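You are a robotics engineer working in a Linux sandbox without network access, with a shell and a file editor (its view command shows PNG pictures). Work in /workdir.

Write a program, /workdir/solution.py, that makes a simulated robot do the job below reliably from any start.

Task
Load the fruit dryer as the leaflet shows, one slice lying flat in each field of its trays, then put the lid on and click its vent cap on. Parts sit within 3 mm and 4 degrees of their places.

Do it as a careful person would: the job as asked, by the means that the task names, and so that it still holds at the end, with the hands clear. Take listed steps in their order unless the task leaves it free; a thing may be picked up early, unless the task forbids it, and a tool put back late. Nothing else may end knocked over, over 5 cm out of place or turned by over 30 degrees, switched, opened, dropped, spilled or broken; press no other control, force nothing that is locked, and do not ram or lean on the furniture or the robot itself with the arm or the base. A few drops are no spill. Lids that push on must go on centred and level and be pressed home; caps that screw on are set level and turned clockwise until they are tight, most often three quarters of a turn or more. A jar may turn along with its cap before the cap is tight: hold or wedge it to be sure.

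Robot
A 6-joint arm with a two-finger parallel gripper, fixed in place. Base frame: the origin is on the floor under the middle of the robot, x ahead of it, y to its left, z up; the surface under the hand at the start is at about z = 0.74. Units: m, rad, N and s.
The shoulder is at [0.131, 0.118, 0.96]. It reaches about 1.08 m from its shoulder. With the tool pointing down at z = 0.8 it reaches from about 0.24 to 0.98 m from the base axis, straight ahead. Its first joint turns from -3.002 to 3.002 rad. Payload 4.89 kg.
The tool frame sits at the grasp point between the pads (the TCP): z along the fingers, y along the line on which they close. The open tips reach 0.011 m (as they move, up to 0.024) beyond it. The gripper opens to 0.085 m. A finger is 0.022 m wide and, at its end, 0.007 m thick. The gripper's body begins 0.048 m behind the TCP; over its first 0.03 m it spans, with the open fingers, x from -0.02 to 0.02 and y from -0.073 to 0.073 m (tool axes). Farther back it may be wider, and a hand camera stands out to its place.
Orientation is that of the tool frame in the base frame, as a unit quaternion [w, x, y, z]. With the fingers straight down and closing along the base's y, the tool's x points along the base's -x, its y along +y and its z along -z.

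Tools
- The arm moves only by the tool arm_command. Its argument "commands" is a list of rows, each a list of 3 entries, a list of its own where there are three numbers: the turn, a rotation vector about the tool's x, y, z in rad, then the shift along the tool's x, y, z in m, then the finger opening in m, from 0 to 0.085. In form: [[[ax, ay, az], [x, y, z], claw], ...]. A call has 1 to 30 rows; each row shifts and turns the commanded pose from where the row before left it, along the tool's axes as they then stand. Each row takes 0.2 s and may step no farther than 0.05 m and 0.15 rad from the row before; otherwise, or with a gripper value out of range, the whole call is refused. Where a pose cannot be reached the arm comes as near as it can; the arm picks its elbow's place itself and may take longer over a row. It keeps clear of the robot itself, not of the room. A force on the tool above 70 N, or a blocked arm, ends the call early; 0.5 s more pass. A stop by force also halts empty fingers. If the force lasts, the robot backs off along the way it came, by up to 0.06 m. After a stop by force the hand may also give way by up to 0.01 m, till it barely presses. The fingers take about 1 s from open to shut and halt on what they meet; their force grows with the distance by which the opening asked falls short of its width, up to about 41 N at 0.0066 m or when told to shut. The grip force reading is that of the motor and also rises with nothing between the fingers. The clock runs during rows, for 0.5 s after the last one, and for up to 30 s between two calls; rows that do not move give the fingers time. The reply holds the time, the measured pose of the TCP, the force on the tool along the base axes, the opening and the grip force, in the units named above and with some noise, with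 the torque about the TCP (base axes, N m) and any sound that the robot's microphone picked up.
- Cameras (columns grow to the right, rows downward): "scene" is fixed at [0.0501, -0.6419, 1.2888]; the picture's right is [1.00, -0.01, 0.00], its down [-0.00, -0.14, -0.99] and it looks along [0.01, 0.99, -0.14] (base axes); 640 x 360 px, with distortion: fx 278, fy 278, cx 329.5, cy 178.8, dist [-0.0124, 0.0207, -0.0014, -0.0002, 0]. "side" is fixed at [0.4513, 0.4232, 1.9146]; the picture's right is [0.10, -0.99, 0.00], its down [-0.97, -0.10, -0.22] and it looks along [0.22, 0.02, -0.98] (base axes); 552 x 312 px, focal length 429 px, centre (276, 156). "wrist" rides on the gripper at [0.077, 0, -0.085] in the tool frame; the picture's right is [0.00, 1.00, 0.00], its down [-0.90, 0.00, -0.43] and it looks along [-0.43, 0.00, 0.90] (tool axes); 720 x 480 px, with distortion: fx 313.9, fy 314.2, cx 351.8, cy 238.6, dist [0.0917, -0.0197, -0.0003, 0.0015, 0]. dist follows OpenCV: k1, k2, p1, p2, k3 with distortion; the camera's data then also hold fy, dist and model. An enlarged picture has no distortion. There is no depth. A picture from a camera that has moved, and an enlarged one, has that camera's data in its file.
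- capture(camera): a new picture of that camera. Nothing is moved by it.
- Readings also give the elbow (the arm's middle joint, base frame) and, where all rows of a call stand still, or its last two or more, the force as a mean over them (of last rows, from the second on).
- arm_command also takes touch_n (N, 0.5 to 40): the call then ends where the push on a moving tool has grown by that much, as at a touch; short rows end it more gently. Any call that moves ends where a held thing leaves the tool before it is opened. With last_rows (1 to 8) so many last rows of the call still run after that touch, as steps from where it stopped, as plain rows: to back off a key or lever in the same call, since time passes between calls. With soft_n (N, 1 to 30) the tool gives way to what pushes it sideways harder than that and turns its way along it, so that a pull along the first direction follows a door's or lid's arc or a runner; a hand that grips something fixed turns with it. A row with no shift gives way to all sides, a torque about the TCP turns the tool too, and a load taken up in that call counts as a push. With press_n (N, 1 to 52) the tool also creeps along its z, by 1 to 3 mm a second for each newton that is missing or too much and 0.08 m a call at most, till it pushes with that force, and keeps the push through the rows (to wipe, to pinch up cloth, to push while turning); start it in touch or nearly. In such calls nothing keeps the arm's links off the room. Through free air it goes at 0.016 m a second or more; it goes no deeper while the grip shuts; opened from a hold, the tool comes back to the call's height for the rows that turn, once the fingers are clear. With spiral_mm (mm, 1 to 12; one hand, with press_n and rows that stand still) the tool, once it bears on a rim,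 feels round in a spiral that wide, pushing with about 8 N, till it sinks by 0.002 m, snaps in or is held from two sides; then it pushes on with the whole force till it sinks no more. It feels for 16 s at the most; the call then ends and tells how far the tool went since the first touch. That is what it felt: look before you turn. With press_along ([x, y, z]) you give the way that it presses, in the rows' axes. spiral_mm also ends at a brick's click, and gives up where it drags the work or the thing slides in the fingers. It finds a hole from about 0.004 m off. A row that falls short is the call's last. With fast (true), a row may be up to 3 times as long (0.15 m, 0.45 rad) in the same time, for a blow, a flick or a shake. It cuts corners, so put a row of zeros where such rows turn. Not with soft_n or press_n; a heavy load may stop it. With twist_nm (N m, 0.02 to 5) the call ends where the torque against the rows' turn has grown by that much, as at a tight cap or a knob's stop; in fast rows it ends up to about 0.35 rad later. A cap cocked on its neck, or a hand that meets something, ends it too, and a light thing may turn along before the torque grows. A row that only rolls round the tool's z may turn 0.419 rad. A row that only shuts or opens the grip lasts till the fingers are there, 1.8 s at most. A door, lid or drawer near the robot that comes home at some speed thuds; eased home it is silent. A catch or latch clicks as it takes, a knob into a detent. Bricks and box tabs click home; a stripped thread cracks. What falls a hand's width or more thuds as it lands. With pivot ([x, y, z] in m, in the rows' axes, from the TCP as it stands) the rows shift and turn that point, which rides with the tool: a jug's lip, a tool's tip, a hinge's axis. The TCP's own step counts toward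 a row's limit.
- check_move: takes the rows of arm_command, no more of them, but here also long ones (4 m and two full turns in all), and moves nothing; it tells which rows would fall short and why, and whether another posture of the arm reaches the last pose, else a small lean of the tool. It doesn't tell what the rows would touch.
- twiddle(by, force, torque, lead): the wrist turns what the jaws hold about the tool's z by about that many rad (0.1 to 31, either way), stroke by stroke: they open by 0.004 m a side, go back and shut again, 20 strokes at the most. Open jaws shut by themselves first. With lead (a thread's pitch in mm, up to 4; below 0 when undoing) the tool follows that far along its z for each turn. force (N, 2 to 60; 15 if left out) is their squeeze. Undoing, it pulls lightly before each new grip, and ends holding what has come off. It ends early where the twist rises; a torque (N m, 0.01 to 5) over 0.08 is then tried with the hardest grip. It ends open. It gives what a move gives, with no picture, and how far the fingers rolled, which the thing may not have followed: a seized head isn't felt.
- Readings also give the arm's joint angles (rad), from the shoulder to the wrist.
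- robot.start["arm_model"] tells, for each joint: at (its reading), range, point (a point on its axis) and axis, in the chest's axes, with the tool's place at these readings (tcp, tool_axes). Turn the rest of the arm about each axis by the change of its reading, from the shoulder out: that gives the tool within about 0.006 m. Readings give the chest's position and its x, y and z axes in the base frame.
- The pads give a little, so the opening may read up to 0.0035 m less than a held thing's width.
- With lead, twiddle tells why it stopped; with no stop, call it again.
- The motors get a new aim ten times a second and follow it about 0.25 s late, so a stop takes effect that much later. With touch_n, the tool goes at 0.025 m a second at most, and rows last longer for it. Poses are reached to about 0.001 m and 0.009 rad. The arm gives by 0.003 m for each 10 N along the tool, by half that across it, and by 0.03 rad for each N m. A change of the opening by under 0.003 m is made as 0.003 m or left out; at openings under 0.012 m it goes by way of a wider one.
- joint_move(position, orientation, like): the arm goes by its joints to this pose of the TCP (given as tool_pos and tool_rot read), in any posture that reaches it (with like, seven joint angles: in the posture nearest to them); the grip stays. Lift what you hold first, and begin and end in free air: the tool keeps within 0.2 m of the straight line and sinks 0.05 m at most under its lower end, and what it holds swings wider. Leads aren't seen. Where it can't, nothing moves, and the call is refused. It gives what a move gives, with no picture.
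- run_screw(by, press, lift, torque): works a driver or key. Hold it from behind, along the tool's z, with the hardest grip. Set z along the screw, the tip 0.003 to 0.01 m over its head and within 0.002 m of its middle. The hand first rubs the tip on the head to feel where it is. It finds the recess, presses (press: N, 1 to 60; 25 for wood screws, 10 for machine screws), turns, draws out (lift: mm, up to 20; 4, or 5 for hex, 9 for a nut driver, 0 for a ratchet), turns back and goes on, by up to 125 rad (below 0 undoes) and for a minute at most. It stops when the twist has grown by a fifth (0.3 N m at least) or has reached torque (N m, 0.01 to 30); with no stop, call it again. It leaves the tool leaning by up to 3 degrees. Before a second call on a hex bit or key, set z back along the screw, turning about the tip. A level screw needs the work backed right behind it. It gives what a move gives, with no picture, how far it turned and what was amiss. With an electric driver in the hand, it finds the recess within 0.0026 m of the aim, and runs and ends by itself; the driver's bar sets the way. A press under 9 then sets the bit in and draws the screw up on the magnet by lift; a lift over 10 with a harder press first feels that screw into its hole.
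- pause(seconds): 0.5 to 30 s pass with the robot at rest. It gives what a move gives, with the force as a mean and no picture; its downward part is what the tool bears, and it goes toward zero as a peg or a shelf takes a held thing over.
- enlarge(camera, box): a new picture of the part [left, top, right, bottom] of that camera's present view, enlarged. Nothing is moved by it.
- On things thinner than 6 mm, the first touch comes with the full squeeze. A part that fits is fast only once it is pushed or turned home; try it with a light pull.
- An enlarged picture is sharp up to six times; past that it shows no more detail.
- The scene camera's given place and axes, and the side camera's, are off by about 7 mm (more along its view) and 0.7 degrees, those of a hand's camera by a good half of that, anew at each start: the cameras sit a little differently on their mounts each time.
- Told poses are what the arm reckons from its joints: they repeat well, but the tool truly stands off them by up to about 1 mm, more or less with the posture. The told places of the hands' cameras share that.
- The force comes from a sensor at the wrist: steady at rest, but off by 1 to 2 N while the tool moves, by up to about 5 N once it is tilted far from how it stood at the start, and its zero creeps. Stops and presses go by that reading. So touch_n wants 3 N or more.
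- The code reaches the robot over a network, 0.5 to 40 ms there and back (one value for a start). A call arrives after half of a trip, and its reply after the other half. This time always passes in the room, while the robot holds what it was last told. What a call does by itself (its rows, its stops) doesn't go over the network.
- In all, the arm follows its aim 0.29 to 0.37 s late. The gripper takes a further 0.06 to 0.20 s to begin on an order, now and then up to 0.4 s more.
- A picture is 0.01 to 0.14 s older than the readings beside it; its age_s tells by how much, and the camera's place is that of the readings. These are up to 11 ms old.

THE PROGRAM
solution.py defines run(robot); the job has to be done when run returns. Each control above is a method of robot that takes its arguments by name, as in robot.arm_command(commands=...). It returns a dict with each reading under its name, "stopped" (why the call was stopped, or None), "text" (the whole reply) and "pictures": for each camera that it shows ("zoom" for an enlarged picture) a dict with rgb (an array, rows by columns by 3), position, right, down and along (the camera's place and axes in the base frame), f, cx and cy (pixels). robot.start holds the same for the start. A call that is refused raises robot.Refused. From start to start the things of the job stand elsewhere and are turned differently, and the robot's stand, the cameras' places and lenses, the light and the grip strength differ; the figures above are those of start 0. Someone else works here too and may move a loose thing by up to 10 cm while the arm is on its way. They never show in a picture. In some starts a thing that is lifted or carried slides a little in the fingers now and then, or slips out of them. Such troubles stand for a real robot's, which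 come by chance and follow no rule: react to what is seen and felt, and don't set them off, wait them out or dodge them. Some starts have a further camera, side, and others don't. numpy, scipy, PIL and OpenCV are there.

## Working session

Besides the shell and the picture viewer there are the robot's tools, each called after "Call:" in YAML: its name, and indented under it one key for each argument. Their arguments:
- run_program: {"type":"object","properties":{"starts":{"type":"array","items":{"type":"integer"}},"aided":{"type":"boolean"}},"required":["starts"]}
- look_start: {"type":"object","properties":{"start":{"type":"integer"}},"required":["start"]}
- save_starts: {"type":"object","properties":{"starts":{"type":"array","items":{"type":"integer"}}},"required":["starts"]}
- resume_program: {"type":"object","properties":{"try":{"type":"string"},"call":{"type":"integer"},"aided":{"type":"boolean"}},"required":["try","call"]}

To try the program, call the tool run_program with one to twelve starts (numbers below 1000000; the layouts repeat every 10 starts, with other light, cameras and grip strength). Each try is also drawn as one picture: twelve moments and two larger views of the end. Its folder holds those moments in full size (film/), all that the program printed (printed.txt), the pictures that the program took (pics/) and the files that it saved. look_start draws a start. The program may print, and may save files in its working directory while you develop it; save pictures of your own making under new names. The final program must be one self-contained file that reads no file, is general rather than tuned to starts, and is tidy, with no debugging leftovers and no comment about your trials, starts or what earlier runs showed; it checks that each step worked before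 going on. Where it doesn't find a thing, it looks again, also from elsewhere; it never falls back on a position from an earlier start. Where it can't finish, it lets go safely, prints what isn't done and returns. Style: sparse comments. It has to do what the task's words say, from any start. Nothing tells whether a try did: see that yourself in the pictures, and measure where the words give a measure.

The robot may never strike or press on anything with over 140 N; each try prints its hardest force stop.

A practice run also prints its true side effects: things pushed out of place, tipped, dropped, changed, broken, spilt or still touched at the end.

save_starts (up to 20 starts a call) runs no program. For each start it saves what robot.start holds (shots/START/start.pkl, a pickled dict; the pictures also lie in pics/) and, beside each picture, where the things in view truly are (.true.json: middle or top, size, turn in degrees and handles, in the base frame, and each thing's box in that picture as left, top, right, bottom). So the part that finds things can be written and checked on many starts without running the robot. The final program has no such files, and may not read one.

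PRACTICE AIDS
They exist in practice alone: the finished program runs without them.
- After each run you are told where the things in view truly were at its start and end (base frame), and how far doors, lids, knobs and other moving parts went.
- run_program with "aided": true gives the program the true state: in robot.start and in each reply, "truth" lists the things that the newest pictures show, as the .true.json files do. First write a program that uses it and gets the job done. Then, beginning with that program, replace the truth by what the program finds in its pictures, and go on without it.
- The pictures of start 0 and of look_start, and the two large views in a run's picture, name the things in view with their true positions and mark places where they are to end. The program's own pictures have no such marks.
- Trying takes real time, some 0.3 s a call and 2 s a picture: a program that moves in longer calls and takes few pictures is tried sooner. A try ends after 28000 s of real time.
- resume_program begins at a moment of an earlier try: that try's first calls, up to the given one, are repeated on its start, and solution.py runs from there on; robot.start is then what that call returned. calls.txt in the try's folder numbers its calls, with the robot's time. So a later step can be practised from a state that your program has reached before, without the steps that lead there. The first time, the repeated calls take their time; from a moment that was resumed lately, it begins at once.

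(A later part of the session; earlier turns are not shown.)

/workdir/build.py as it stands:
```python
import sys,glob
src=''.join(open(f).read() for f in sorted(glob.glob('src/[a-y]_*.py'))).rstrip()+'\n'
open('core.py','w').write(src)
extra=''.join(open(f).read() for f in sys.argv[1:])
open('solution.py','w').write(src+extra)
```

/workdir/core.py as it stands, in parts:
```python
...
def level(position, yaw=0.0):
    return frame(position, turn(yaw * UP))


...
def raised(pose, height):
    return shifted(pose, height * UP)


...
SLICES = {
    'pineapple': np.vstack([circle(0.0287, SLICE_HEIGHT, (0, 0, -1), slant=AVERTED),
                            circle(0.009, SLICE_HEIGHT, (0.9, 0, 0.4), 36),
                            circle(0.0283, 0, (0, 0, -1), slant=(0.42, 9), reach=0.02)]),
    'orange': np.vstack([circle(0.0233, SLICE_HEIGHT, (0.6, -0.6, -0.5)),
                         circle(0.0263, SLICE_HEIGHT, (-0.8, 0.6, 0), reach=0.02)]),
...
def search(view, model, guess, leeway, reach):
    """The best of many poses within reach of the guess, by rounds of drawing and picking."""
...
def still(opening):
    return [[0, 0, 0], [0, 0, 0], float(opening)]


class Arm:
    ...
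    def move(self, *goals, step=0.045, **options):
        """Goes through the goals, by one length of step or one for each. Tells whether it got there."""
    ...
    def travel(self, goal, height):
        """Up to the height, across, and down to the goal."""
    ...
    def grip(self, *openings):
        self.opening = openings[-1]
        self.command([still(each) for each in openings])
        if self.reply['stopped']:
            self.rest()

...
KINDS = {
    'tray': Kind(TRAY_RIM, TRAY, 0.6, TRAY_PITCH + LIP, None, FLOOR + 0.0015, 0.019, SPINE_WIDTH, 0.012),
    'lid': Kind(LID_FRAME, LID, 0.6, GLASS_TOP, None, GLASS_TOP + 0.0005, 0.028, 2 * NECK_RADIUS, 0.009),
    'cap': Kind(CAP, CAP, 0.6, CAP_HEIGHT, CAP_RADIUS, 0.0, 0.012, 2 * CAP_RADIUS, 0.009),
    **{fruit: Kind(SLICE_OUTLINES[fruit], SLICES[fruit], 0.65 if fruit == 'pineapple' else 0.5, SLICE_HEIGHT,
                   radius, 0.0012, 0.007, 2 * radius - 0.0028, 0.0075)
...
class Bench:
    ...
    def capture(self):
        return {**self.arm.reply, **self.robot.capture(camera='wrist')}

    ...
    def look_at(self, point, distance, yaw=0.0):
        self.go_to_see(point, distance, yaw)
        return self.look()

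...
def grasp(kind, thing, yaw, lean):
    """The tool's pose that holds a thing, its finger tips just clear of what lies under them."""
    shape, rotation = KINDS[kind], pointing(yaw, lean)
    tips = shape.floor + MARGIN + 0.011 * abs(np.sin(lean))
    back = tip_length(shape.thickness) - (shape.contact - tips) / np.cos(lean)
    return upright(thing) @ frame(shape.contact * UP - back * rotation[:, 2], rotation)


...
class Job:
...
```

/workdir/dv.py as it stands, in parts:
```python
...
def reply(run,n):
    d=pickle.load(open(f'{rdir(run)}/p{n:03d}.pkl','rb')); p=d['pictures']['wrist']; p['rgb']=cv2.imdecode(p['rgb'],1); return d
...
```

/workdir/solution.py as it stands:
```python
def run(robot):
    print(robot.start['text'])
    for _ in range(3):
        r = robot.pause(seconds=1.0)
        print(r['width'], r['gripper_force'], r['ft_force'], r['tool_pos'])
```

```bash
cd /workdir && python - <<'E'
import re,numpy as np,glob
from collections import defaultdict
A=defaultdict(list)
for f in sorted(glob.glob('runs/021*/log.txt')):
    R=[l.split() for l in open(f) if l.strip().startswith('RES')]
    print(f,len(R))
    for fruit in ('orange',):
        r=[p for p in R if p[1]==fruit]
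        for k in range(0,len(r),36): print('  ',' '.join(f"{p[2]}:{p[6]}/{p[7]}{'*' if p[5]=='True' else ''}" for p in r[k:k+36:2]))
    for p in R: A[p[1],p[2]].append((float(p[3]),float(p[4]),p[5]=='True',float(p[6]),float(p[7])))
for k in sorted(A):
    a=np.array(A[k],float); print(k,len(a),'dw',a[:,3].mean().round(1),a[:,3].min(),'F',np.percentile(a[:,4],[0,5,50,100]),'stop',a[:,2].sum())
E
grep -B12 -A14 "close_on  oran" runs/030_start2562/log.txt | grep -B9 -A12 "0.0541 0.1" | cut -c1-170 | head -40
```

```text
runs/021_start1/log.txt 288
   4:1.2/2.8 2:1.5/2.2 5:1.2/3.0 2:0.9/0.0* 5:0.6/0.5 0:0.9/0.3 1:0.6/0.1 4:0.6/0.1 2:1.2/0.1 3:0.6/0.1 4:0.6/0.7 5:0.6/0.1 1:0.9/0.4 3:0.9/0.0 0:0.9/0.2 3:0.9/0.5 0:0.9/0.0 4:-0.1/1.2
   3:1.2/3.0 2:1.2/0.2* 4:0.9/1.0 5:0.9/1.2 2:1.5/0.1 0:0.6/1.6 0:0.9/2.0* 3:0.9/2.8 4:1.2/1.5 0:0.9/2.4 4:0.6/0.3 2:1.5/0.1 3:0.9/1.7 1:0.9/1.0 5:0.6/0.9 0:0.9/0.3 4:0.9/1.3 3:0.9/0.3
   4:1.2/2.5 1:0.9/0.0 2:1.5/0.1 0:0.6/0.0 1:0.6/0.7 4:0.6/0.0 5:1.2/2.4 3:0.9/0.8* 4:0.6/1.0 3:0.9/0.9 0:0.9/0.8 5:0.9/1.1 1:0.6/0.7 4:0.6/0.4 5:0.6/0.0 3:0.6/0.3 1:0.6/0.3 4:0.6/0.1
runs/021_start13/log.txt 288
   4:1.1/2.5 2:1.7/1.7 5:1.1/3.1 2:1.7/2.5 5:0.9/1.1* 0:0.4/0.6 1:0.9/3.6 4:1.1/3.3 2:1.1/0.2* 3:0.9/1.7 4:0.4/0.3 5:0.4/0.1 1:0.9/0.5 3:0.9/0.2 0:0.4/0.4 3:0.4/0.6 0:0.4/0.5 4:0.4/0.9
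   3:0.4/1.4* 2:1.7/0.0 4:0.9/1.0 5:0.9/0.8 2:1.7/0.0 0:0.4/1.0 0:1.1/2.7 3:1.1/3.3 4:1.1/3.4 0:0.4/1.0* 4:0.9/0.8 2:1.1/0.3 3:0.4/1.0 1:0.9/0.9 5:0.4/1.5 0:0.9/0.8 4:0.4/1.1 3:0.9/0.9
   4:0.9/4.5 1:1.1/3.3 2:1.7/2.4 0:1.1/2.6 1:1.1/2.8 4:1.1/3.1 5:0.9/1.0* 3:0.4/1.3 4:0.9/1.0 3:0.9/0.8 0:0.4/1.7 5:0.9/0.7 1:0.4/0.6 4:0.1/1.3 5:0.4/0.8 3:0.9/1.2 1:0.4/0.4 4:0.9/0.0
runs/021_start18/log.txt 288
   4:1.1/2.9 2:1.6/2.4 5:1.1/2.7 2:1.6/2.1 5:1.1/3.0 0:1.1/3.1 1:0.8/3.1 4:1.1/2.6 2:1.9/0.4* 3:1.1/1.7 4:0.8/2.3* 5:0.8/2.5* 1:1.6/2.3 3:1.1/2.8 0:1.1/3.0 3:1.1/2.9 0:1.1/3.3* 4:1.6/2.2
   3:1.1/3.0 2:1.6/1.2* 4:0.8/2.7 5:0.8/1.6 2:1.6/0.1 0:0.8/1.0 0:1.1/3.3 3:1.1/2.3 4:0.8/4.4 0:1.1/2.8 4:1.1/2.9 2:1.1/0.8* 3:0.8/1.1 1:0.5/0.8* 5:0.8/1.2 0:0.5/1.2 4:0.8/0.7 3:0.8/0.2
   4:1.1/3.4 1:1.1/3.1 2:0.8/0.1 0:0.8/0.6 1:0.8/0.4 4:0.5/1.0 5:1.1/3.0 3:1.1/3.2 4:1.1/3.0 3:0.5/0.8 0:0.8/0.5 5:0.5/1.6 1:0.5/0.4 4:0.8/1.2 5:0.8/1.0 3:0.8/0.9 1:0.8/0.3 4:0.5/0.7
runs/021_start5/log.txt 288
   4:1.7/2.2 2:2.1/1.9 5:1.1/2.9 2:2.1/1.7 5:1.1/2.8 0:1.7/2.1 1:1.1/3.1 4:1.7/2.1 2:2.1/1.3 3:1.1/3.2 4:1.7/2.7 5:1.7/1.6 1:1.1/2.6 3:1.1/3.2 0:1.1/2.8 3:0.8/3.2 0:1.1/2.5 4:0.8/3.6
   3:1.1/2.9 2:2.1/1.7 4:1.1/2.7 5:1.7/2.0 2:2.1/1.2* 0:1.1/2.5 0:1.1/3.3 3:1.1/3.0 4:1.7/2.7 0:1.1/2.5 4:1.7/2.6 2:2.1/0.8* 3:0.8/3.1 1:1.1/2.3 5:1.1/2.0 0:1.1/2.0 4:1.1/2.4 3:0.8/2.8
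   4:0.8/3.6 1:1.1/3.4 2:2.1/1.3 0:1.1/3.2 1:1.1/3.7 4:1.7/1.8 5:1.1/3.0 3:1.1/2.8 4:1.7/2.1 3:1.1/3.1 0:1.1/2.8 5:1.7/2.3 1:1.1/2.3 4:1.1/2.0 5:0.8/3.5 3:0.8/3.6 1:0.8/2.7 4:1.1/2.2
('kiwi', '0') 72 dw 0.2 -1.6 F [0.3 0.4 1.  1.9] stop 17.0
('kiwi', '1') 72 dw 0.2 -1.3 F [0.  0.3 0.9 1.9] stop 8.0
('kiwi', '2') 72 dw 1.3 -0.3 F [0.    0.155 0.7   1.8  ] stop 18.0
('kiwi', '3') 72 dw 0.1 -1.6 F [0.  0.3 0.9 1.6] stop 8.0
('kiwi', '4') 72 dw 0.1 -1.6 F [0.1 0.3 0.9 1.9] stop 24.0
('kiwi', '5') 72 dw 0.2 -6.8 F [0.1 0.3 0.9 9. ] stop 29.0
('orange', '0') 72 dw 0.9 0.4 F [0.  0.1 2.  4.4] stop 5.0
('orange', '1') 72 dw 0.9 0.4 F [0.    0.155 1.85  3.7  ] stop 4.0
('orange', '2') 72 dw 1.5 0.8 F [0.   0.   0.35 2.5 ] stop 11.0
('orange', '3') 72 dw 0.9 0.4 F [0.  0.1 1.7 4.1] stop 2.0
('orange', '4') 72 dw 0.9 -0.1 F [0.    0.155 1.65  4.5  ] stop 2.0
('orange', '5') 72 dw 0.9 -0.3 F [ 0.   0.1  1.9 17.9] stop 5.0
('pineapple', '0') 48 dw 1.1 0.4 F [0.2   0.535 3.25  7.4  ] stop 2.0
('pineapple', '1') 48 dw 1.2 -0.3 F [ 0.4    0.875  3.4   21.1  ] stop 5.0
('pineapple', '2') 48 dw 1.6 0.7 F [0.  0.  1.5 3.2] stop 9.0
('pineapple', '3') 48 dw 1.2 0.4 F [0.3  0.77 3.7  7.4 ] stop 2.0
('pineapple', '4') 48 dw 1.2 0.5 F [0.    0.505 3.2   6.6  ] stop 1.0
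('pineapple', '5') 48 dw 1.2 0.4 F [0.9   1.005 3.3   6.2  ] stop 1.0
    < next_loose = [0.7242 0.0799 0.7527 y0.0 t0.0]
    > take  orange [0.7242 0.0799 0.7527 y0.0 t0.0] ((0.8975 0.0000) (0.6475 0.0000) (1.1475 0.0000))
      #325 t652.2 n13 [0.7234, 0.0805, 0.8257] F [-0.7, 0.6, 0.3] w 0.0689 0.0
      #326 PIC 107
      fit V107 120 [0.7242 0.0799 0.7527 y0.0 t0.0] -> [0.7238 0.0801 0.7528 y-0.0 t0.1] sup 1.00 sp 0.22
        #327 t658.2 n26 [0.7245, 0.0798, 0.7686] F [-1.4, 1.1, 1.3] w 0.0689 0.4 stopped in row 26: the force on the tool changed by as much as was asked; the commanded p
      < lower  [0.7238 0.0801 0.7754 y-128.6 t180.0] 0.0110 = -0.0068
      #328 t659.2 n2 [0.7234, 0.0801, 0.7745] F [-0.1, 0.9, -0.1] w 0.0689 0.1
      > close_on  orange [0.7239 0.0802 0.7526 y51.4 t0.0]
        #329 t661.7 n5 [0.7235, 0.0803, 0.775] F [-0.6, 0.8, 0.1] w 0.0541 0.1 stopped in row 5: the held thing left the tool; the commanded pose is now the measured one
        #330 t663.2 n0 [0.7235, 0.0804, 0.7751] F [-0.4, 0.6, 0.1] w 0.0541 0.0
        #331 t665.0 n5 [0.7235, 0.0804, 0.7751] F [-0.7, 0.8, 0.1] w 0.0528 0.1
      > check_hold 
        #332 PIC 108
        fit V108 120 [0.7235 0.0805 0.7526 y51.4 t0.0] -> [0.7243 0.0802 0.7523 y51.4 t0.5] sup 0.66 sp 0.18
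        fit V108 120 [0.7235 0.0805 0.7526 y51.4 t0.0] -> [0.7241 0.0803 0.7524 y51.4 t0.2] sup 1.00 sp 0.15
        fit V108 120 [0.7235 0.0805 0.7526 y51.4 t0.0] -> [0.7242 0.0805 0.7523 y51.4 t1.9] sup 0.93 sp 0.17
      < check_hold = V108
    < take = [0.7239 0.0802 0.7526 y51.4 t0.0]
    > carry_to  [0.8176 0.4580 0.8357 y42.4 t0.0]
      #333 t671.7 n29 [0.817, 0.4578, 0.8984] F [-0.9, 0.2, 0.1] w 0.0528 0.0
      > check_hold 
```

```bash
cd /workdir && python - <<'E'
import re,numpy as np,glob
for f in sorted(glob.glob('runs/021*/log.txt'))[:3]:
    R=[l.split() for l in open(f) if l.strip().startswith('RES')]
    print(f)
    r=[p for p in R if p[1]=='orange']
    for k in range(0,len(r),12): print('  ',' '.join(f"{p[2]}:{p[6]}/{p[7]}{'*' if p[5]=='True' else ' '}" for p in r[k:k+12]))
E
grep -n "broken" -r runs/*/printed.txt | head; ls runs/021_start1 | head -20
```

```text
runs/021_start1/log.txt
   4:1.2/2.8  0:1.2/3.2  2:1.5/2.2  1:1.2/3.3  5:1.2/3.0  3:1.2/3.5  2:0.9/0.0* 3:0.6/1.3  5:0.6/0.5  4:0.6/0.2  0:0.9/0.3  1:0.9/0.7 
   1:0.6/0.1  5:0.6/0.5  4:0.6/0.1  0:0.6/0.1  2:1.2/0.1  3:0.6/0.5  3:0.6/0.1  0:0.6/0.2  4:0.6/0.7  1:0.6/0.1  5:0.6/0.1  2:1.2/0.0 
   1:0.9/0.4  4:0.9/0.5  3:0.9/0.0  5:0.9/0.4  0:0.9/0.2  2:1.5/0.0  3:0.9/0.5  1:0.9/0.2  0:0.9/0.0  2:1.5/0.0  4:-0.1/1.2  5:0.6/0.8 
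   3:1.2/3.0  5:1.2/3.3  2:1.2/0.2* 0:0.9/1.1  4:0.9/1.0  1:0.6/1.9  5:0.9/1.2  3:0.9/1.1  2:1.5/0.1  4:0.9/0.6  0:0.6/1.6  1:0.9/1.0 
   0:0.9/2.0* 5:0.6/4.6  3:0.9/2.8  1:0.9/2.0  4:1.2/1.5  2:1.2/0.6  0:0.9/2.4  5:0.6/0.4* 4:0.6/0.3  1:0.6/0.5  2:1.5/0.1  3:0.6/0.1 
   3:0.9/1.7  2:1.5/0.1  1:0.9/1.0  4:0.6/0.4  5:0.6/0.9  0:0.9/0.1  0:0.9/0.3  1:0.6/1.2  4:0.9/1.3  5:0.9/0.3  3:0.9/0.3  2:0.9/0.3 
   4:1.2/2.5  0:1.2/3.5  1:0.9/0.0  5:0.9/0.1  2:1.5/0.1  3:0.6/0.1  0:0.6/0.0  3:0.6/0.6  1:0.6/0.7  5:0.6/0.1  4:0.6/0.0  2:1.2/0.1 
   5:1.2/2.4  2:1.5/2.1  3:0.9/0.8* 0:0.9/0.5  4:0.6/1.0  1:0.9/1.8  3:0.9/0.9  1:0.9/0.7  0:0.9/0.8  4:0.6/0.6  5:0.9/1.1  2:1.5/0.0 
   1:0.6/0.7  0:0.6/0.3  4:0.6/0.4  2:1.5/0.1  5:0.6/0.0  3:0.6/0.7  3:0.6/0.3  2:1.2/0.0  1:0.6/0.3  0:0.6/0.4  4:0.6/0.1  5:0.6/0.0 
runs/021_start13/log.txt
   4:1.1/2.5  0:1.1/3.4  2:1.7/1.7  1:1.7/2.9  5:1.1/3.1  3:1.1/2.9  2:1.7/2.5  3:0.9/4.1  5:0.9/1.1* 4:0.4/1.2  0:0.4/0.6  1:0.9/0.6 
   1:0.9/3.6  5:0.9/4.1  4:1.1/3.3  0:0.9/4.4  2:1.1/0.2* 3:0.9/1.5  3:0.9/1.7  0:0.4/0.8* 4:0.4/0.3  1:0.4/0.1  5:0.4/0.1  2:1.1/0.0 
   1:0.9/0.5  4:0.9/0.8  3:0.9/0.2  5:0.4/1.3  0:0.4/0.4  2:1.1/0.0  3:0.4/0.6  1:0.4/1.0  0:0.4/0.5  2:1.1/0.1  4:0.4/0.9  5:0.9/0.3 
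   3:0.4/1.4* 5:0.4/0.6  2:1.7/0.0  0:0.9/1.1  4:0.9/1.0  1:0.4/2.0  5:0.9/0.8  3:0.9/0.6  2:1.7/0.0  4:0.9/1.0  0:0.4/1.0  1:0.4/1.2 
   0:1.1/2.7  5:1.1/3.0  3:1.1/3.3  1:1.1/2.8  4:1.1/3.4  2:1.7/2.1  0:0.4/1.0* 5:0.9/1.3  4:0.9/0.8  1:0.4/1.3  2:1.1/0.3  3:0.4/1.4 
   3:0.4/1.0  2:1.7/0.1  1:0.9/0.9  4:0.9/0.8  5:0.4/1.5  0:0.4/0.9  0:0.9/0.8  1:0.9/0.4  4:0.4/1.1  5:0.4/0.8  3:0.9/0.9  2:1.7/0.1 
   4:0.9/4.5  0:1.1/3.1  1:1.1/3.3  5:1.1/2.7  2:1.7/2.4  3:1.1/2.7  0:1.1/2.6  3:0.9/3.9  1:1.1/2.8  5:1.1/3.0  4:1.1/3.1  2:1.7/0.0*
   5:0.9/1.0* 2:1.1/0.6  3:0.4/1.3  0:0.9/1.2  4:0.9/1.0  1:0.4/2.2  3:0.9/0.8  1:0.9/1.2  0:0.4/1.7  4:0.9/1.0  5:0.9/0.7  2:1.1/0.6 
   1:0.4/0.6  0:0.9/0.5  4:0.1/1.3  2:1.1/0.0  5:0.4/0.8  3:0.4/0.7  3:0.9/1.2  2:1.7/0.1  1:0.4/0.4  0:0.4/0.1  4:0.9/0.0  5:0.9/0.0 
runs/021_start18/log.txt
   4:1.1/2.9  0:1.1/3.6  2:1.6/2.4  1:1.1/2.5  5:1.1/2.7  3:1.1/2.5  2:1.6/2.1  3:1.1/2.8  5:1.1/3.0  4:1.1/2.8  0:1.1/3.1  1:1.1/2.7 
   1:0.8/3.1  5:1.1/2.9  4:1.1/2.6  0:0.8/3.2  2:1.9/0.4* 3:0.8/1.7  3:1.1/1.7  0:0.8/2.6  4:0.8/2.3* 1:0.8/2.3* 5:0.8/2.5* 2:1.6/0.3 
   1:1.6/2.3  4:1.1/3.3  3:1.1/2.8  5:1.1/2.7  0:1.1/3.0  2:1.6/2.1  3:1.1/2.9  1:1.1/3.5  0:1.1/3.3* 2:1.6/1.8  4:1.6/2.2  5:1.1/3.1 
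   3:1.1/3.0  5:1.1/4.2  2:1.6/1.2* 0:1.1/1.8  4:0.8/2.7  1:1.1/0.7* 5:0.8/1.6  3:0.8/1.6  2:1.6/0.1  4:0.5/1.0* 0:0.8/1.0  1:0.8/0.4 
   0:1.1/3.3  5:1.1/1.8  3:1.1/2.3  1:0.8/3.7  4:0.8/4.4  2:1.9/1.0  0:1.1/2.8  5:1.1/3.3  4:1.1/2.9  1:0.8/3.2  2:1.1/0.8* 3:0.8/1.6 
   3:0.8/1.1  2:1.6/0.0  1:0.5/0.8* 4:0.5/0.9  5:0.8/1.2  0:0.8/0.5  0:0.5/1.2  1:0.5/1.2  4:0.8/0.7  5:1.1/0.8  3:0.8/0.2  2:0.8/0.2 
   4:1.1/3.4  0:1.1/3.5  1:1.1/3.1  5:-0.3/17.9* 2:0.8/0.1  3:0.5/0.7  0:0.8/0.6  3:0.8/0.1  1:0.8/0.4  5:-0.0/1.3  4:0.5/1.0  2:1.1/0.1 
   5:1.1/3.0  2:1.6/1.9  3:1.1/3.2  0:1.1/3.5  4:1.1/3.0  1:0.5/0.7* 3:0.5/0.8  1:0.5/1.0  0:0.8/0.5  4:0.8/0.5  5:0.5/1.6  2:1.1/0.2 
   1:0.5/0.4  0:0.5/0.9  4:0.8/1.2  2:1.6/0.1  5:0.8/1.0  3:0.8/0.5  3:0.8/0.9  2:1.6/0.1  1:0.8/0.3  0:0.5/0.8  4:0.5/0.7  5:0.5/0.3 
calls.txt
film
film.png
log.txt
m001.pkl
p001.pkl
p002.pkl
pics
printed.txt
solution.py
```

```bash
cd /workdir && cat > t58.py <<'E'
import re,glob,numpy as np
from collections import Counter
C=Counter(); out=[]; D={}
for d in sorted(glob.glob('runs/02[6-9]*')+glob.glob('runs/03[01]*')):
    try: L=open(d+'/log.txt').read().split('\n')
    except: continue
    t=0;pine=False
    for i,l in enumerate(L):
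        g=re.search(r'#\d+ t(\S+) n(\d+) .* w (\S+) (\S+)(.*)',l)
        if not g: continue
        dt=float(g.group(1))-t; t=float(g.group(1))
        m=re.match(r'\s*> close_on  (pine|kiwi|oran)',L[i-1])
        if m:
            r=re.search(r'row (\d)',g.group(5))
            D.setdefault((m.group(1),r.group(1) if r else '-'),[]).append((round(dt,1),float(g.group(3))*1e3,float(g.group(4))))
for k in sorted(D):
    a=np.array(D[k]); print(k,len(a),Counter(a[:,0].tolist()).most_common(8) if k[1]=='-' else ' '.join('%.1fs:%.1f/%.1f'%tuple(x) for x in a))
E
python t58.py; grep -h "RES" runs/021*/log.txt | awk '$6=="True" && ($4>2.5 || $4<-1.5 || $5>5)' | tr '\n' ';' | cut -c1-2500
```

```text
('kiwi', '-') 164 [(1.9, 51), (1.8, 36), (2.1, 32), (2.0, 31), (2.2, 7), (2.3, 5), (2.6, 1), (2.8, 1)]
('kiwi', '5') 26 2.1s:44.5/4.8 2.1s:45.3/3.0 2.1s:43.6/0.0 2.4s:43.7/1.1 2.1s:43.9/1.4 2.0s:44.4/1.0 1.9s:45.2/5.5 2.7s:52.7/0.0 2.1s:44.3/1.0 2.2s:43.9/1.2 2.1s:43.9/0.9 2.1s:44.0/1.0 2.0s:44.3/5.6 2.0s:44.0/1.2 2.3s:39.2/0.1 2.7s:44.0/0.9 2.2s:44.3/0.8 2.1s:43.5/0.5 2.0s:45.5/1.2 2.6s:43.5/0.7 2.5s:44.3/1.0 2.2s:44.3/0.2 2.5s:43.5/1.1 2.2s:43.7/1.1 2.3s:44.5/0.5 2.1s:44.0/0.9
('oran', '-') 176 [(1.8, 51), (2.1, 41), (1.9, 41), (2.0, 35), (2.3, 4), (2.2, 2), (2.6, 1), (2.5, 1)]
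('oran', '5') 11 2.3s:53.6/0.1 2.1s:53.3/0.0 2.0s:53.3/0.0 2.4s:54.0/1.9 2.3s:55.4/0.0 2.2s:55.2/4.9 2.2s:60.7/1.1 2.5s:54.1/0.1 2.2s:54.0/1.6 2.2s:63.2/0.0 2.1s:61.6/1.1
('pine', '-') 355 [(1.9, 116), (1.8, 102), (2.1, 58), (2.0, 44), (2.2, 13), (2.5, 7), (2.7, 4), (2.6, 4)]
('pine', '5') 35 2.5s:57.9/1.3 2.7s:57.2/1.7 2.3s:56.4/1.2 2.3s:56.8/0.8 2.4s:56.4/1.5 2.7s:57.2/2.9 2.1s:57.2/1.3 2.7s:57.1/4.8 2.6s:57.2/4.7 2.7s:64.8/0.1 2.1s:57.6/1.6 2.3s:57.2/4.3 2.4s:59.3/1.7 2.7s:57.2/1.3 2.3s:58.7/1.1 2.9s:57.5/2.1 2.4s:56.7/2.0 2.3s:57.1/3.1 2.5s:57.2/0.1 2.2s:57.6/3.0 2.2s:56.8/2.1 2.1s:57.2/1.4 2.3s:60.8/1.6 2.2s:57.3/2.0 2.2s:64.0/1.5 2.5s:57.3/2.8 2.3s:56.8/1.3 2.3s:57.2/3.0 2.2s:57.3/2.0 2.3s:56.7/0.7 2.5s:57.3/2.3 2.2s:59.1/1.5 2.2s:56.9/1.3 2.4s:60.8/1.2 2.3s:57.7/0.8
RES orange 2 4.1 0.1 True 0.9 0.0;RES orange 3 7.9 1.4 True 0.9 0.8;RES kiwi 0 4.2 0.1 True 0.0 1.0;RES kiwi 0 1.6 5.6 True 0.3 1.2;RES kiwi 4 -6.1 3.2 True 1.0 1.2;RES pineapple 2 8.5 1.3 True 2.1 3.2;RES orange 2 7.1 1.1 True 1.1 0.2;RES orange 0 2.7 1.2 True 0.4 0.8;RES orange 0 3.5 1.1 True 0.4 1.0;RES orange 5 4.8 1.2 True 0.9 1.0;RES kiwi 4 4.1 0.0 True 0.5 0.8;RES kiwi 5 4.1 0.1 True 0.5 0.8;RES kiwi 0 9.6 0.5 True 0.5 0.7;RES pineapple 2 10.3 1.5 True 2.0 2.6;RES orange 1 7.3 1.3 True 0.8 2.3;RES orange 5 8.9 0.4 True 0.8 2.5;RES orange 5 6.7 1.6 True -0.3 17.9;RES kiwi 5 -5.7 13.4 True 0.3 1.1;RES kiwi 1 5.7 0.4 True 0.3 1.1;RES kiwi 4 -5.7 13.7 True 0.3 0.4;RES kiwi 4 -5.9 12.1 True 0.3 1.0;RES kiwi 1 8.9 0.8 True 0.3 0.1;RES kiwi 5 6.5 1.0 True 0.3 0.6;RES kiwi 4 3.5 0.1 True 0.0 1.0;RES pineapple 2 10.7 0.1 True 2.3 2.6;RES orange 2 8.0 1.6 True 2.1 1.2;RES orange 2 3.6 1.2 True 2.1 0.8;RES orange 2 3.2 0.1 True 1.1 2.3;RES kiwi 2 3.6 0.5 True 1.3 0.3;RES kiwi 5 8.8 1.0 True 0.4 0.7;RES pineapple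 0 4.3 1.5 True 1.2 2.9;RES pineapple 2 10.5 0.1 True 2.0 2.1;
```

```bash
cd /workdir && grep -h "RES" runs/021*/log.txt | awk '($7>2.6 || $7<-1.2 || $8>7.5) || ($6=="False" && ($4>2.6 || $4<-1.2))' | tr '\n' ';'; echo; python - <<'E'
import re,glob,numpy as np
from collections import Counter
C=Counter()
for d in sorted(glob.glob('runs/02[6-9]*')+glob.glob('runs/03[01]*')):
    L=open(d+'/log.txt').read().split('\n'); ctx=''
    for i,l in enumerate(L):
        m=re.match(r'\s*> (\w+) +(\w*)',l)
        if m: ctx=m.group(1)
        if 'left the tool' in l and '#' in l:
            C[ctx]+=1
            if ctx!='close_on': print(d[5:],ctx,re.sub(r'\[.*\]','',l.strip())[:60])
print(C)
E
```

```text
RES orange 1 -1.4 19.4 False 0.9 2.0;RES kiwi 1 -3.2 20.9 False 0.3 0.7;RES kiwi 1 -1.3 7.9 False 0.3 1.2;RES kiwi 4 -1.3 1.6 False -1.3 1.8;RES kiwi 1 -1.3 1.9 False -1.3 1.0;RES kiwi 4 -1.6 1.8 False -1.6 1.8;RES kiwi 0 -1.3 1.1 False -1.3 0.5;RES kiwi 3 -1.3 1.3 False -1.3 0.7;RES kiwi 4 -1.3 1.7 False -1.3 1.6;RES kiwi 1 -2.9 18.1 False 1.0 0.7;RES kiwi 4 -1.6 1.4 False -1.6 1.6;RES kiwi 5 2.3 0.9 True -6.8 9.0;RES kiwi 1 -2.4 17.8 False 0.0 0.7;RES pineapple 0 7.2 0.0 False 0.7 3.2;RES orange 5 6.7 1.6 True -0.3 17.9;RES kiwi 3 -1.6 1.2 False -1.6 1.0;RES kiwi 0 -1.6 1.4 False -1.6 1.6;RES kiwi 3 -1.6 1.1 False -1.6 1.6;RES kiwi 1 -3.5 21.4 False 0.0 1.2;RES kiwi 1 -1.6 11.5 False 0.0 1.1;RES kiwi 1 -1.6 16.5 False 0.7 1.7;RES pineapple 5 8.4 0.0 False 1.6 3.4;RES pineapple 1 0.8 1.2 False -0.3 21.1;
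026_start13 carry_to #89 t179.3 n23  w 0.0559 2.4 stopped in row 9: the held thin
026_start13 carry_to #518 t1124.3 n14  w 0.0432 0.1 heard: thud stopped in row 9:
026_start2 carry_to #35 t69.7 n22  w 0.0 25.1 stopped in row 9: the held thing l
026_start2 carry_to #238 t479.5 n29  w 0.0533 0.1 stopped in row 7: the held thi
027_start13 carry_to #201 t434.8 n19  w 0.0 28.0 stopped in row 6: the held thing
027_start13 lower_onto #356 t761.1 n15  w 0.0437 1.6 stopped in row 15: the held th
027_start15 carry_to #35 t66.3 n23  w 0.0 35.2 stopped in row 12: the held thing 
027_start15 carry_to #337 t670.9 n25  w 0.0537 0.1 stopped in row 25: the held th
027_start15 carry_to #442 t872.8 n14  w 0.0 33.7 stopped in row 6: the held thing
027_start3 lower_onto #198 t415.9 n15  w 0.0437 1.1 stopped in row 15: the held th
027_start4 carry_to #50 t98.6 n26  w 0.0551 0.1 stopped in row 18: the held thin
027_start4 carry_to #89 t188.8 n27  w 0.0551 0.1 stopped in row 6: the held thin
027_start4 carry_to #236 t491.7 n27  w 0.0432 0.0 stopped in row 27: the held th
027_start7 carry_to #382 t803.6 n30  w 0.0 19.8 stopped in row 15: the held thin
028_start22 carry_to #35 t69.0 n22  w 0.0 29.2 stopped in row 20: the held thing 
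028_start22 carry_to #71 t148.7 n22  w 0.0 26.4 stopped in row 5: the held thing 
028_start22 carry_to #247 t505.0 n26  w 0.0422 1.1 stopped in row 7: the held thi
028_start28 lower_onto #152 t303.2 n15  w 0.0433 1.4 stopped in row 15: the held th
029_start1896 carry_to #197 t402.2 n22  w 0.0432 0.0 stopped in row 11: the held th
029_start1896 resting_pose #215 t434.4 n7  w 0.0428 1.0 stopped in row 7: the held thin
029_start31572 carry_to #35 t74.7 n22  w 0.0 23.4 stopped in row 5: the held thing l
029_start3344 carry_to #155 t305.6 n27  w 0.0429 0.6 stopped in row 10: the held th
029_start64283 carry_to #252 t510.1 n18  w 0.0 17.2 stopped in row 10: the held thin
029_start8458 lower_onto #247 t493.0 n15  w 0.0424 1.0 stopped in row 15: the held th
030_start12344 carry_to #247 t488.2 n30  w 0.0027 1.5 heard: thud stopped in row 28:
030_start40410 carry_to #51 t101.2 n26  w 0.0564 0.1 stopped in row 3: the held thin
030_start40410 lower_onto #144 t290.8 n15  w 0.056 2.0 stopped in row 14: the held thi
030_start40410 carry_to #213 t440.6 n29  w 0.0428 0.0 stopped in row 17: the held th
030_start46188 carry_to #124 t255.5 n13  w 0.056 0.0 stopped in row 5: the held thin
030_start88933 lower_onto #179 t362.3 n15  w 0.0437 0.9 stopped in row 15: the held th
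030_start88933 carry_to #216 t439.2 n22  w 0.0432 1.0 stopped in row 19: the held th
031_start14048 lower_onto #250 t493.5 n15  w 0.0437 0.8 stopped in row 15: the held th
031_start14048 carry_to #308 t599.6 n30  w 0.0023 0.9 stopped in row 30: the held th
031_start71714 carry_to #183 t366.2 n27  w 0.0429 1.0 stopped in row 7: the held thi
Counter({'close_on': 81, 'carry_to': 26, 'lower_onto': 7, 'resting_pose': 1})
```

```bash
cd /workdir && cat > x_trace.py <<'E'

def run(robot):
    import time, pickle
    job = Job(robot); arm, bench = job.arm, job.bench
    bench.look_at(np.array([0.68, 0.17, 0.75]), 0.42, 0.2)
    r = robot.capture(camera='wrist'); truth = r['truth']; print(sorted(r))
    Z = [[0, 0, 0], [0, 0, 0]]
    r = robot.check_move(commands=[Z + [0.08]]); print(sorted(r), r['text'][:300])
    things = [(f, np.array(t['centre'])) for t in truth for f in SLICES if f in t['name']]
    out = []
    for fruit in ('kiwi', 'pineapple', 'orange'):
        c = [t[1] for t in things if t[0] == fruit][0]; T = KINDS[fruit].thickness
        pose = grasp(fruit, level((c[0], c[1], 0.752)), 0.8, 0.0)
        arm.opening = T + 0.015
        arm.travel(raised(pose, 0.03), 0.8)
        for up in (0.03, 0, 0, 0):
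            for k in range(4):
                arm.opening = T + 0.015
                arm.move(raised(pose, up), step=0.015)
                t0 = arm.reply['time_s']
                r = robot.arm_command(commands=[[[0, 0, 0], [0, 0, 0.0003], T]])
                seq = [(round(r['time_s'] - t0, 1), round((r['width'] - T) * 1e3, 1), r['gripper_force'], bool(r['stopped']))]
                for _ in range(4):
                    r = arm.reply = robot.pause(seconds=0.5)
                    seq.append((round(r['time_s'] - t0, 1), round((r['width'] - T) * 1e3, 1), r['gripper_force'], bool(r['stopped'])))
                print(fruit[:4], up, ' '.join(f'{a}s:{b}/{c}' + '*' * d for a, b, c, d in seq))
                arm.aim = arm.pose
                arm.grip(T + 0.015)
        arm.move(raised(pose, 0.03), step=0.015)
E
python build.py x_trace.py
```

```text
(no output)
```

Call:
run_program:
  starts: [961776]
  aided: true

```text
start 961776: the program ran to its end; ended at 386 s after 346 calls; force stops 0; side effects: none; picture: runs/035_start961776/film.png
truly, at the start (base frame, m): fruit dryer base middle [0.775, 0.456, 0.771], turned -89.0 degrees; drying tray middle [0.566, 0.722, 0.756], turned -89.0 degrees; pineapple ring middle [0.815, 0.261, 0.757], turned -90.0 degrees; pineapple ring middle [0.73, 0.178, 0.757], turned -23.0 degrees; pineapple ring middle [0.562, 0.096, 0.757], turned 44.0 degrees; pineapple ring middle [0.814, 0.093, 0.757], turned 111.0 degrees; pineapple ring middle [0.647, 0.263, 0.757], turned 178.0 degrees; pineapple ring middle [0.562, 0.18, 0.757], turned -115.0 degrees; drying tray middle [0.774, 0.714, 0.756], turned -89.0 degrees; orange slice middle [0.73, 0.094, 0.757], turned -90.0 degrees; orange slice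 middle [0.563, 0.264, 0.757], turned -23.0 degrees; orange slice middle [0.814, 0.177, 0.757], turned 44.0 degrees; kiwi slice middle [0.731, 0.262, 0.757], turned 111.0 degrees; kiwi slice middle [0.646, 0.095, 0.757], turned 178.0 degrees; kiwi slice middle [0.646, 0.179, 0.757], turned -115.0 degrees; dryer lid middle [0.579, 0.448, 0.758], turned -93.0 degrees
truly, at the end (base frame, m): fruit dryer base middle [0.775, 0.456, 0.771], turned -89.0 degrees; drying tray middle [0.566, 0.722, 0.756], turned -89.0 degrees; pineapple ring middle [0.815, 0.262, 0.757], turned -89.0 degrees; pineapple ring middle [0.73, 0.178, 0.757], turned -23.0 degrees; pineapple ring middle [0.562, 0.096, 0.757], turned 44.0 degrees; pineapple ring middle [0.814, 0.093, 0.757], turned 111.0 degrees; pineapple ring middle [0.647, 0.263, 0.757], turned 178.0 degrees; pineapple ring middle [0.562, 0.18, 0.757], turned -115.0 degrees; drying tray middle [0.774, 0.714, 0.756], turned -89.0 degrees; orange slice middle [0.73, 0.094, 0.757], turned -91.0 degrees; orange slice middle [0.563, 0.264, 0.757], turned -23.0 degrees; orange slice middle [0.814, 0.177, 0.757], turned 44.0 degrees; kiwi slice middle [0.731, 0.262, 0.757], turned 108.0 degrees; kiwi slice middle [0.646, 0.095, 0.757], turned 178.0 degrees; kiwi slice middle [0.646, 0.179, 0.757], turned -115.0 degrees; dryer lid middle [0.579, 0.448, 0.758], turned -93.0 degrees
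9
kiwi 0 1.3s:0.4/1.5 2.4s:0.4/1.5 3.4s:0.4/1.2 4.4s:0.4/0.9 5.5s:0.4/0.9
kiwi 0 1.9s:0.4/1.5* 3.0s:-0.1/0.6 4.0s:-0.1/0.8 5.0s:-0.1/0.9 6.1s:-0.1/0.4
pine 0.03 1.3s:-0.0/0.1 2.4s:-0.0/0.0 3.4s:-0.0/0.1 4.4s:-0.0/0.1 5.5s:-0.0/0.0
pine 0.03 1.4s:-0.0/0.0 2.4s:-0.0/0.0 3.4s:-0.0/0.0 4.5s:-0.0/0.0 5.5s:-0.0/0.0
pine 0.03 1.1s:-0.0/0.0 2.1s:-0.0/0.1 3.2s:-0.0/0.1 4.2s:-0.0/0.0 5.2s:-0.0/0.0
pine 0.03 1.3s:-0.0/0.0 2.4s:-0.0/0.1 3.4s:-0.0/0.0 4.4s:-0.0/0.0 5.4s:-0.0/0.1
pine 0 1.3s:0.9/2.5 2.4s:0.9/3.3 3.4s:0.9/2.9 4.4s:0.9/2.6 5.5s:0.9/2.4
pine 0 1.4s:0.9/1.4 2.4s:0.9/1.0 3.4s:0.9/0.9 4.5s:0.9/1.4 5.5s:0.9/1.2
pine 0 1.3s:0.9/2.5 2.3s:0.9/2.9 3.4s:0.9/2.6 4.4s:0.9/2.8 5.4s:0.9/2.4
pine 0 1.3s:0.9/1.5 2.4s:0.9/0.6 3.4s:0.9/0.9 4.4s:0.9/0.9 5.5s:0.9/1.0
pine 0 1.4s:0.5/3.0 2.4s:0.5/2.8 3.4s:0.5/2.0 4.4s:0.5/3.0 5.5s:0.5/2.6
pine 0 1.1s:0.9/1.4 2.1s:0.9/1.0 3.1s:0.9/1.9 4.2s:0.9/1.6 5.2s:0.9/1.6
pine 0 1.3s:0.5/2.3 2.3s:0.5/2.4 3.4s:0.5/2.5 4.4s:0.5/2.3 5.4s:0.5/2.4
pine 0 1.3s:0.9/2.0 2.4s:0.9/1.5 3.4s:0.9/2.0 4.4s:0.9/1.2 5.5s:0.9/1.9
pine 0 1.4s:0.5/3.3 2.4s:0.5/2.3 3.4s:0.5/2.9 4.5s:0.5/2.6 5.5s:0.5/2.7
pine 0 1.4s:0.9/1.5 2.4s:0.9/1.6 3.4s:0.9/1.8 4.5s:0.9/1.2 5.5s:0.9/1.6
pine 0 1.3s:0.9/1.0 2.3s:0.9/0.7 3.4s:0.9/0.3 4.4s:0.9/0.8 5.4s:0.9/0.4
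pine 0 1.3s:0.5/2.4 2.4s:0.5/2.4 3.4s:0.5/2.8 4.4s:0.5/2.5 5.5s:0.5/2.1
oran 0.03 1.3s:0.5/0.1 2.4s:0.5/0.0 3.4s:0.5/0.0 4.4s:0.5/0.1 5.5s:0.5/0.0
oran 0.03 1.2s:0.5/0.1 2.2s:0.5/0.2 3.2s:0.5/0.1 4.3s:0.5/0.0 5.3s:0.5/0.1
oran 0.03 1.3s:0.5/0.0 2.3s:0.5/0.0 3.3s:0.5/0.0 4.4s:0.5/0.0 5.4s:0.5/0.1
oran 0.03 1.3s:0.5/0.0 2.3s:0.5/0.1 3.4s:0.5/0.1 4.4s:0.5/0.0 5.4s:0.5/0.1
oran 0 1.3s:1.1/3.0 2.4s:1.1/3.0 3.4s:1.1/2.5 4.4s:1.1/3.3 5.5s:1.1/2.6
oran 0 1.4s:1.1/4.1 2.4s:1.1/3.6 3.4s:1.1/3.8 4.5s:1.1/3.3 5.5s:1.1/3.3
oran 0 1.3s:1.1/3.3 2.3s:1.1/3.7 3.4s:0.7/3.7 4.4s:0.7/3.3 5.4s:0.7/3.4
oran 0 2.3s:0.5/1.7* 3.3s:0.5/1.1 4.3s:0.5/1.3 5.3s:0.5/0.7 6.4s:0.5/1.1
oran 0 1.4s:0.7/0.8 2.4s:0.7/0.8 3.4s:0.7/0.8 4.5s:0.7/0.4 5.5s:0.7/0.1
oran 0 1.1s:0.7/0.7 2.1s:0.7/0.7 3.2s:0.7/0.5 4.2s:0.7/0.2 5.2s:0.7/0.9
oran 0 1.3s:0.7/0.9 2.4s:0.7/0.4 3.4s:0.7/0.0 4.4s:0.7/0.3 5.4s:0.7/0.7
oran 0 1.3s:0.5/1.2 2.4s:0.5/1.4 3.4s:0.5/1.3 4.4s:0.5/1.2 5.5s:0.5/1.5
oran 0 1.4s:0.5/1.7 2.4s:0.5/0.8 3.4s:0.5/1.3 4.5s:0.5/1.3 5.5s:0.5/1.1
oran 0 1.1s:0.7/0.9 2.1s:0.7/0.9 3.2s:0.7/0.4 4.2s:0.7/1.0 5.2s:0.7/0.7
oran 0 1.7s:0.7/0.4 2.8s:0.7/0.3 3.8s:0.7/0.7 4.8s:0.7/0.6 5.8s:0.7/0.6
oran 0 1.4s:0.5/1.5 2.4s:0.5/1.6 3.4s:0.5/1.5 4.4s:0.5/1.7 5.5s:0.5/1.5
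```

```bash
cd /workdir && head -20 runs/035_start961776/printed.txt | cut -c1-330; python - <<'E'
import re,glob,numpy as np
from collections import Counter
A=[];B=[]
for d in sorted(glob.glob('runs/031*')):
    L=[l for l in open(d+'/log.txt').read().split('\n') if re.search(r'#\d+ t|> withdraw',l)]
    for i,l in enumerate(L):
        if '> withdraw' in l:
            g=[re.search(r'#\d+ t(\S+) n(\d+) .* w (\S+) (\S+)(.*)',x) for x in [L[i-1]]+L[i+1:i+5]]
            t=[float(x.group(1)) for x in g]; w=[float(x.group(3))*1e3 for x in g]
            if g[3].group(2)=='1': A.append((round(t[1]-t[0],1),round(w[1]-w[2],1))); B.append((round(t[3]-t[2],1),round(w[3]-w[4],1),round(w[2]-w[3],1)))
print(sorted(Counter(a for a,_ in A).items()),sorted(Counter(a for _,a in A).items()))
for k in range(3): print(sorted(Counter(b[k] for b in B).items()))
E
```

```text
['pictures', 'stopped', 'taken', 'text', 'truth']
['every row is in reach', 'pictures', 'stopped', 'text', 'truth'] every row is in reach
kiwi 0.03 1.1s:-0.1/0.1 2.1s:-0.1/0.0 3.2s:-0.1/0.1 4.2s:-0.1/0.1 5.2s:-0.1/0.0
kiwi 0.03 1.3s:-0.1/0.1 2.4s:-0.1/0.0 3.4s:-0.1/0.1 4.4s:-0.1/0.0 5.5s:-0.1/0.0
kiwi 0.03 1.3s:-0.1/0.1 2.4s:-0.1/0.0 3.4s:-0.1/0.0 4.4s:-0.1/0.1 5.5s:-0.1/0.1
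kiwi 0.03 1.4s:-0.1/0.1 2.4s:-0.1/0.0 3.4s:-0.1/0.1 4.5s:-0.1/0.1 5.5s:-0.1/0.1
kiwi 0 1.1s:0.4/0.7 2.1s:0.4/1.1 3.2s:0.4/1.1 4.2s:0.4/0.9 5.2s:0.4/1.1
kiwi 0 2.0s:0.8/0.7* 3.1s:0.4/0.7 4.1s:0.4/0.2 5.1s:0.4/0.9 6.1s:0.4/0.8
kiwi 0 1.8s:0.8/0.3* 2.8s:0.4/0.5 3.8s:0.4/0.3 4.9s:0.4/0.2 5.9s:0.4/0.6
kiwi 0 2.0s:0.8/0.1* 3.1s:0.8/0.8 4.1s:0.8/0.7 5.1s:0.8/0.0 6.2s:0.8/0.4
kiwi 0 1.5s:0.4/1.3 2.5s:-0.1/0.5 3.6s:-0.1/0.4 4.6s:-0.1/1.4 5.6s:-0.1/0.5
kiwi 0 1.3s:0.4/0.3 2.4s:0.4/1.1 3.4s:0.4/0.4 4.4s:0.4/0.7 5.5s:0.4/0.1
kiwi 0 1.4s:0.4/1.3 2.4s:0.4/0.9 3.4s:0.4/0.6 4.5s:0.4/1.1 5.5s:0.4/0.7
kiwi 0 1.9s:-0.1/1.1* 2.9s:-0.1/1.1 3.9s:-0.1/0.9 5.0s:-0.1/0.9 6.0s:-0.1/0.4
kiwi 0 1.3s:-0.1/0.6 2.3s:-0.1/0.4 3.4s:-0.1/0.4 4.4s:-0.1/1.4 5.4s:-0.1/0.5
kiwi 0 1.3s:0.4/0.9 2.3s:0.4/0.8 3.4s:0.4/0.7 4.4s:0.4/0.8 5.4s:0.4/0.9
kiwi 0 1.3s:0.4/1.5 2.4s:0.4/1.5 3.4s:0.4/1.2 4.4s:0.4/0.9 5.5s:0.4/0.9
kiwi 0 1.9s:0.4/1.5* 3.0s:-0.1/0.6 4.0s:-0.1/0.8 5.0s:-0.1/0.9 6.1s:-0.1/0.4
pine 0.03 1.3s:-0.0/0.1 2.4s:-0.0/0.0 3.4s:-0.0/0.1 4.4s:-0.0/0.1 5.5s:-0.0/0.0
pine 0.03 1.4s:-0.0/0.0 2.4s:-0.0/0.0 3.4s:-0.0/0.0 4.5s:-0.0/0.0 5.5s:-0.0/0.0
[(0.8, 4), (0.9, 1), (1.0, 15), (1.1, 36), (1.2, 1), (1.3, 2), (1.4, 14), (1.5, 40), (1.6, 7)] [(-0.6, 1), (-0.5, 2), (-0.4, 6), (-0.3, 2), (0.0, 109)]
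[(1.0, 39), (1.1, 63), (1.2, 10), (1.3, 6), (1.5, 2)]
[(-0.5, 3), (-0.3, 3), (0.0, 114)]
[(5.7, 3), (5.9, 21), (6.0, 47), (6.1, 15), (6.2, 13), (6.3, 14), (6.5, 2), (6.6, 3), (6.7, 1), (6.9, 1)]
```

```bash
cd /workdir && cat > x_trace.py <<'E'

def run(robot):
    import time, pickle
    job = Job(robot); arm, bench = job.arm, job.bench
    bench.look_at(np.array([0.68, 0.17, 0.75]), 0.42, 0.2)
    truth = robot.capture(camera='wrist')['truth']
    things = [(f, np.array(t['centre'])) for t in truth for f in SLICES if f in t['name']]
    out = []
    def watch(n):
        rows = []
        for _ in range(n):
            r = robot.capture(camera='wrist'); p = r['pictures']['wrist']
            rows.append((r['taken'], p.get('age_s'), p['rgb'][300:420:10].copy())); time.sleep(0.05)
        return rows
    for c in [t[1] for t in things if t[0] == 'kiwi'][:2]:
        T = KINDS['kiwi'].thickness
        pose = grasp('kiwi', level((c[0], c[1], 0.752)), 0.8, 0.0)
        arm.opening = T + 0.015
        arm.travel(raised(pose, 0.03), 0.8)
        for k in range(20):
            arm.opening = T + 0.015
            short = k % 2
            arm.move(raised(pose, 0.003 * short), step=0.015)
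            t0 = arm.reply['time_s']
            r = arm.reply = robot.arm_command(commands=[[[0, 0, 0], [0, 0, 0.003 * short], T]] * 1 + [still(T)] * (0 if short else 2))
            info = (short, round(r['time_s'] - t0, 1), round((r['width'] - T) * 1e3, 1), r['gripper_force'], bool(r['stopped']))
            if short or r['stopped']: out.append((info, r['time_s'], watch(16)))
            print(info, end=' ')
            arm.aim = arm.pose
            arm.grip(T + 0.015)
        arm.move(raised(pose, 0.03), step=0.015)
    pickle.dump(out, open('trace.pkl', 'wb'))
E
python build.py x_trace.py
```

```text
(no output)
```

Call:
run_program:
  starts: [961776]
  aided: true

```text
start 961776: the program ran to its end; ended at 208 s after 543 calls; force stops 0; side effects: none; picture: runs/036_start961776/film.png
truly, at the start (base frame, m): fruit dryer base middle [0.775, 0.456, 0.771], turned -89.0 degrees; drying tray middle [0.566, 0.722, 0.756], turned -89.0 degrees; pineapple ring middle [0.815, 0.261, 0.757], turned -90.0 degrees; pineapple ring middle [0.73, 0.178, 0.757], turned -23.0 degrees; pineapple ring middle [0.562, 0.096, 0.757], turned 44.0 degrees; pineapple ring middle [0.814, 0.093, 0.757], turned 111.0 degrees; pineapple ring middle [0.647, 0.263, 0.757], turned 178.0 degrees; pineapple ring middle [0.562, 0.18, 0.757], turned -115.0 degrees; drying tray middle [0.774, 0.714, 0.756], turned -89.0 degrees; orange slice middle [0.73, 0.094, 0.757], turned -90.0 degrees; orange slice middle [0.563, 0.264, 0.757], turned -23.0 degrees; orange slice middle [0.814, 0.177, 0.757], turned 44.0 degrees; kiwi slice middle [0.731, 0.262, 0.757], turned 111.0 degrees; kiwi slice middle [0.646, 0.095, 0.757], turned 178.0 degrees; kiwi slice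 middle [0.646, 0.179, 0.757], turned -115.0 degrees; dryer lid middle [0.579, 0.448, 0.758], turned -93.0 degrees
truly, at the end (base frame, m): fruit dryer base middle [0.775, 0.456, 0.771], turned -89.0 degrees; drying tray middle [0.566, 0.722, 0.756], turned -89.0 degrees; pineapple ring middle [0.815, 0.261, 0.757], turned -90.0 degrees; pineapple ring middle [0.73, 0.178, 0.757], turned -23.0 degrees; pineapple ring middle [0.562, 0.096, 0.757], turned 44.0 degrees; pineapple ring middle [0.814, 0.093, 0.757], turned 111.0 degrees; pineapple ring middle [0.647, 0.263, 0.757], turned 178.0 degrees; pineapple ring middle [0.563, 0.18, 0.757], turned -115.0 degrees; drying tray middle [0.774, 0.714, 0.756], turned -89.0 degrees; orange slice middle [0.73, 0.094, 0.757], turned -90.0 degrees; orange slice middle [0.563, 0.264, 0.757], turned -23.0 degrees; orange slice middle [0.814, 0.177, 0.757], turned 44.0 degrees; kiwi slice middle [0.731, 0.263, 0.757], turned 102.0 degrees; kiwi slice middle [0.646, 0.095, 0.757], turned 170.0 degrees; kiwi slice middle [0.646, 0.179, 0.757], turned -115.0 degrees; dryer lid middle [0.579, 0.448, 0.758], turned -93.0 degrees
(0, 1.7, 0.4, 0.2, False) (1, 2.2, 0.4, 0.1, True) (0, 1.5, 0.4, 0.4, False) (1, 1.6, 0.4, 1.1, True) (0, 1.8, 0.8, 0.9, True) (1, 1.8, -0.1, 0.7, True) (0, 1.8, 0.4, 1.2, False) (1, 1.5, 0.4, 0.9, True) (0, 2.0, 0.4, 0.8, True) (1, 1.6, 0.4, 0.3, False) (0, 1.9, 0.8, 0.6, True) (1, 1.6, -0.1, 0.8, False) (0, 1.7, 0.4, 1.1, False) (1, 1.3, 0.4, 1.2, True) (0, 2.0, 0.4, 0.4, True) (1, 1.6, -1.2, 1.5, False) (0, 1.7, 0.4, 0.0, True) (1, 1.6, -0.1, 0.5, False) (0, 1.8, 0.4, 1.2, False) (1, 1.6, 0.8, 0.9, False) (0, 1.6, 3.7, 0.0, True) (1, 1.2, 0.4, 1.5, True) (0, 1.8, 0.4, 1.0, False) (1, 1.7, -6.5, 13.6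, False) (0, 1.7, -0.1, 0.7, False) (1, 1.6, -0.1, 0.5, False) (0, 1.9, 0.4, 0.3, False) (1, 1.6, 0.4, 0.8, False) (0, 1.7, 0.8, 0.7, False) (1, 1.6, -0.1, 1.0, False) (0, 1.7, -0.1, 0.9, False) (1, 1.6, 0.4, 0.8, False) (0, 1.5, 0.4, 0.6, False) (1, 1.6, 0.8, 0.6, False) (0, 1.7, -0.1, 1.1, False) (1, 1.6, -0.1, 0.5, False) (0, 1.7, 0.4, 1.1, False) (1, 1.7, 0.8, 1.3, False) (0, 1.6, 0.8, 0.4, False) (1, 1.7, -0.1, 1.4, False)
```

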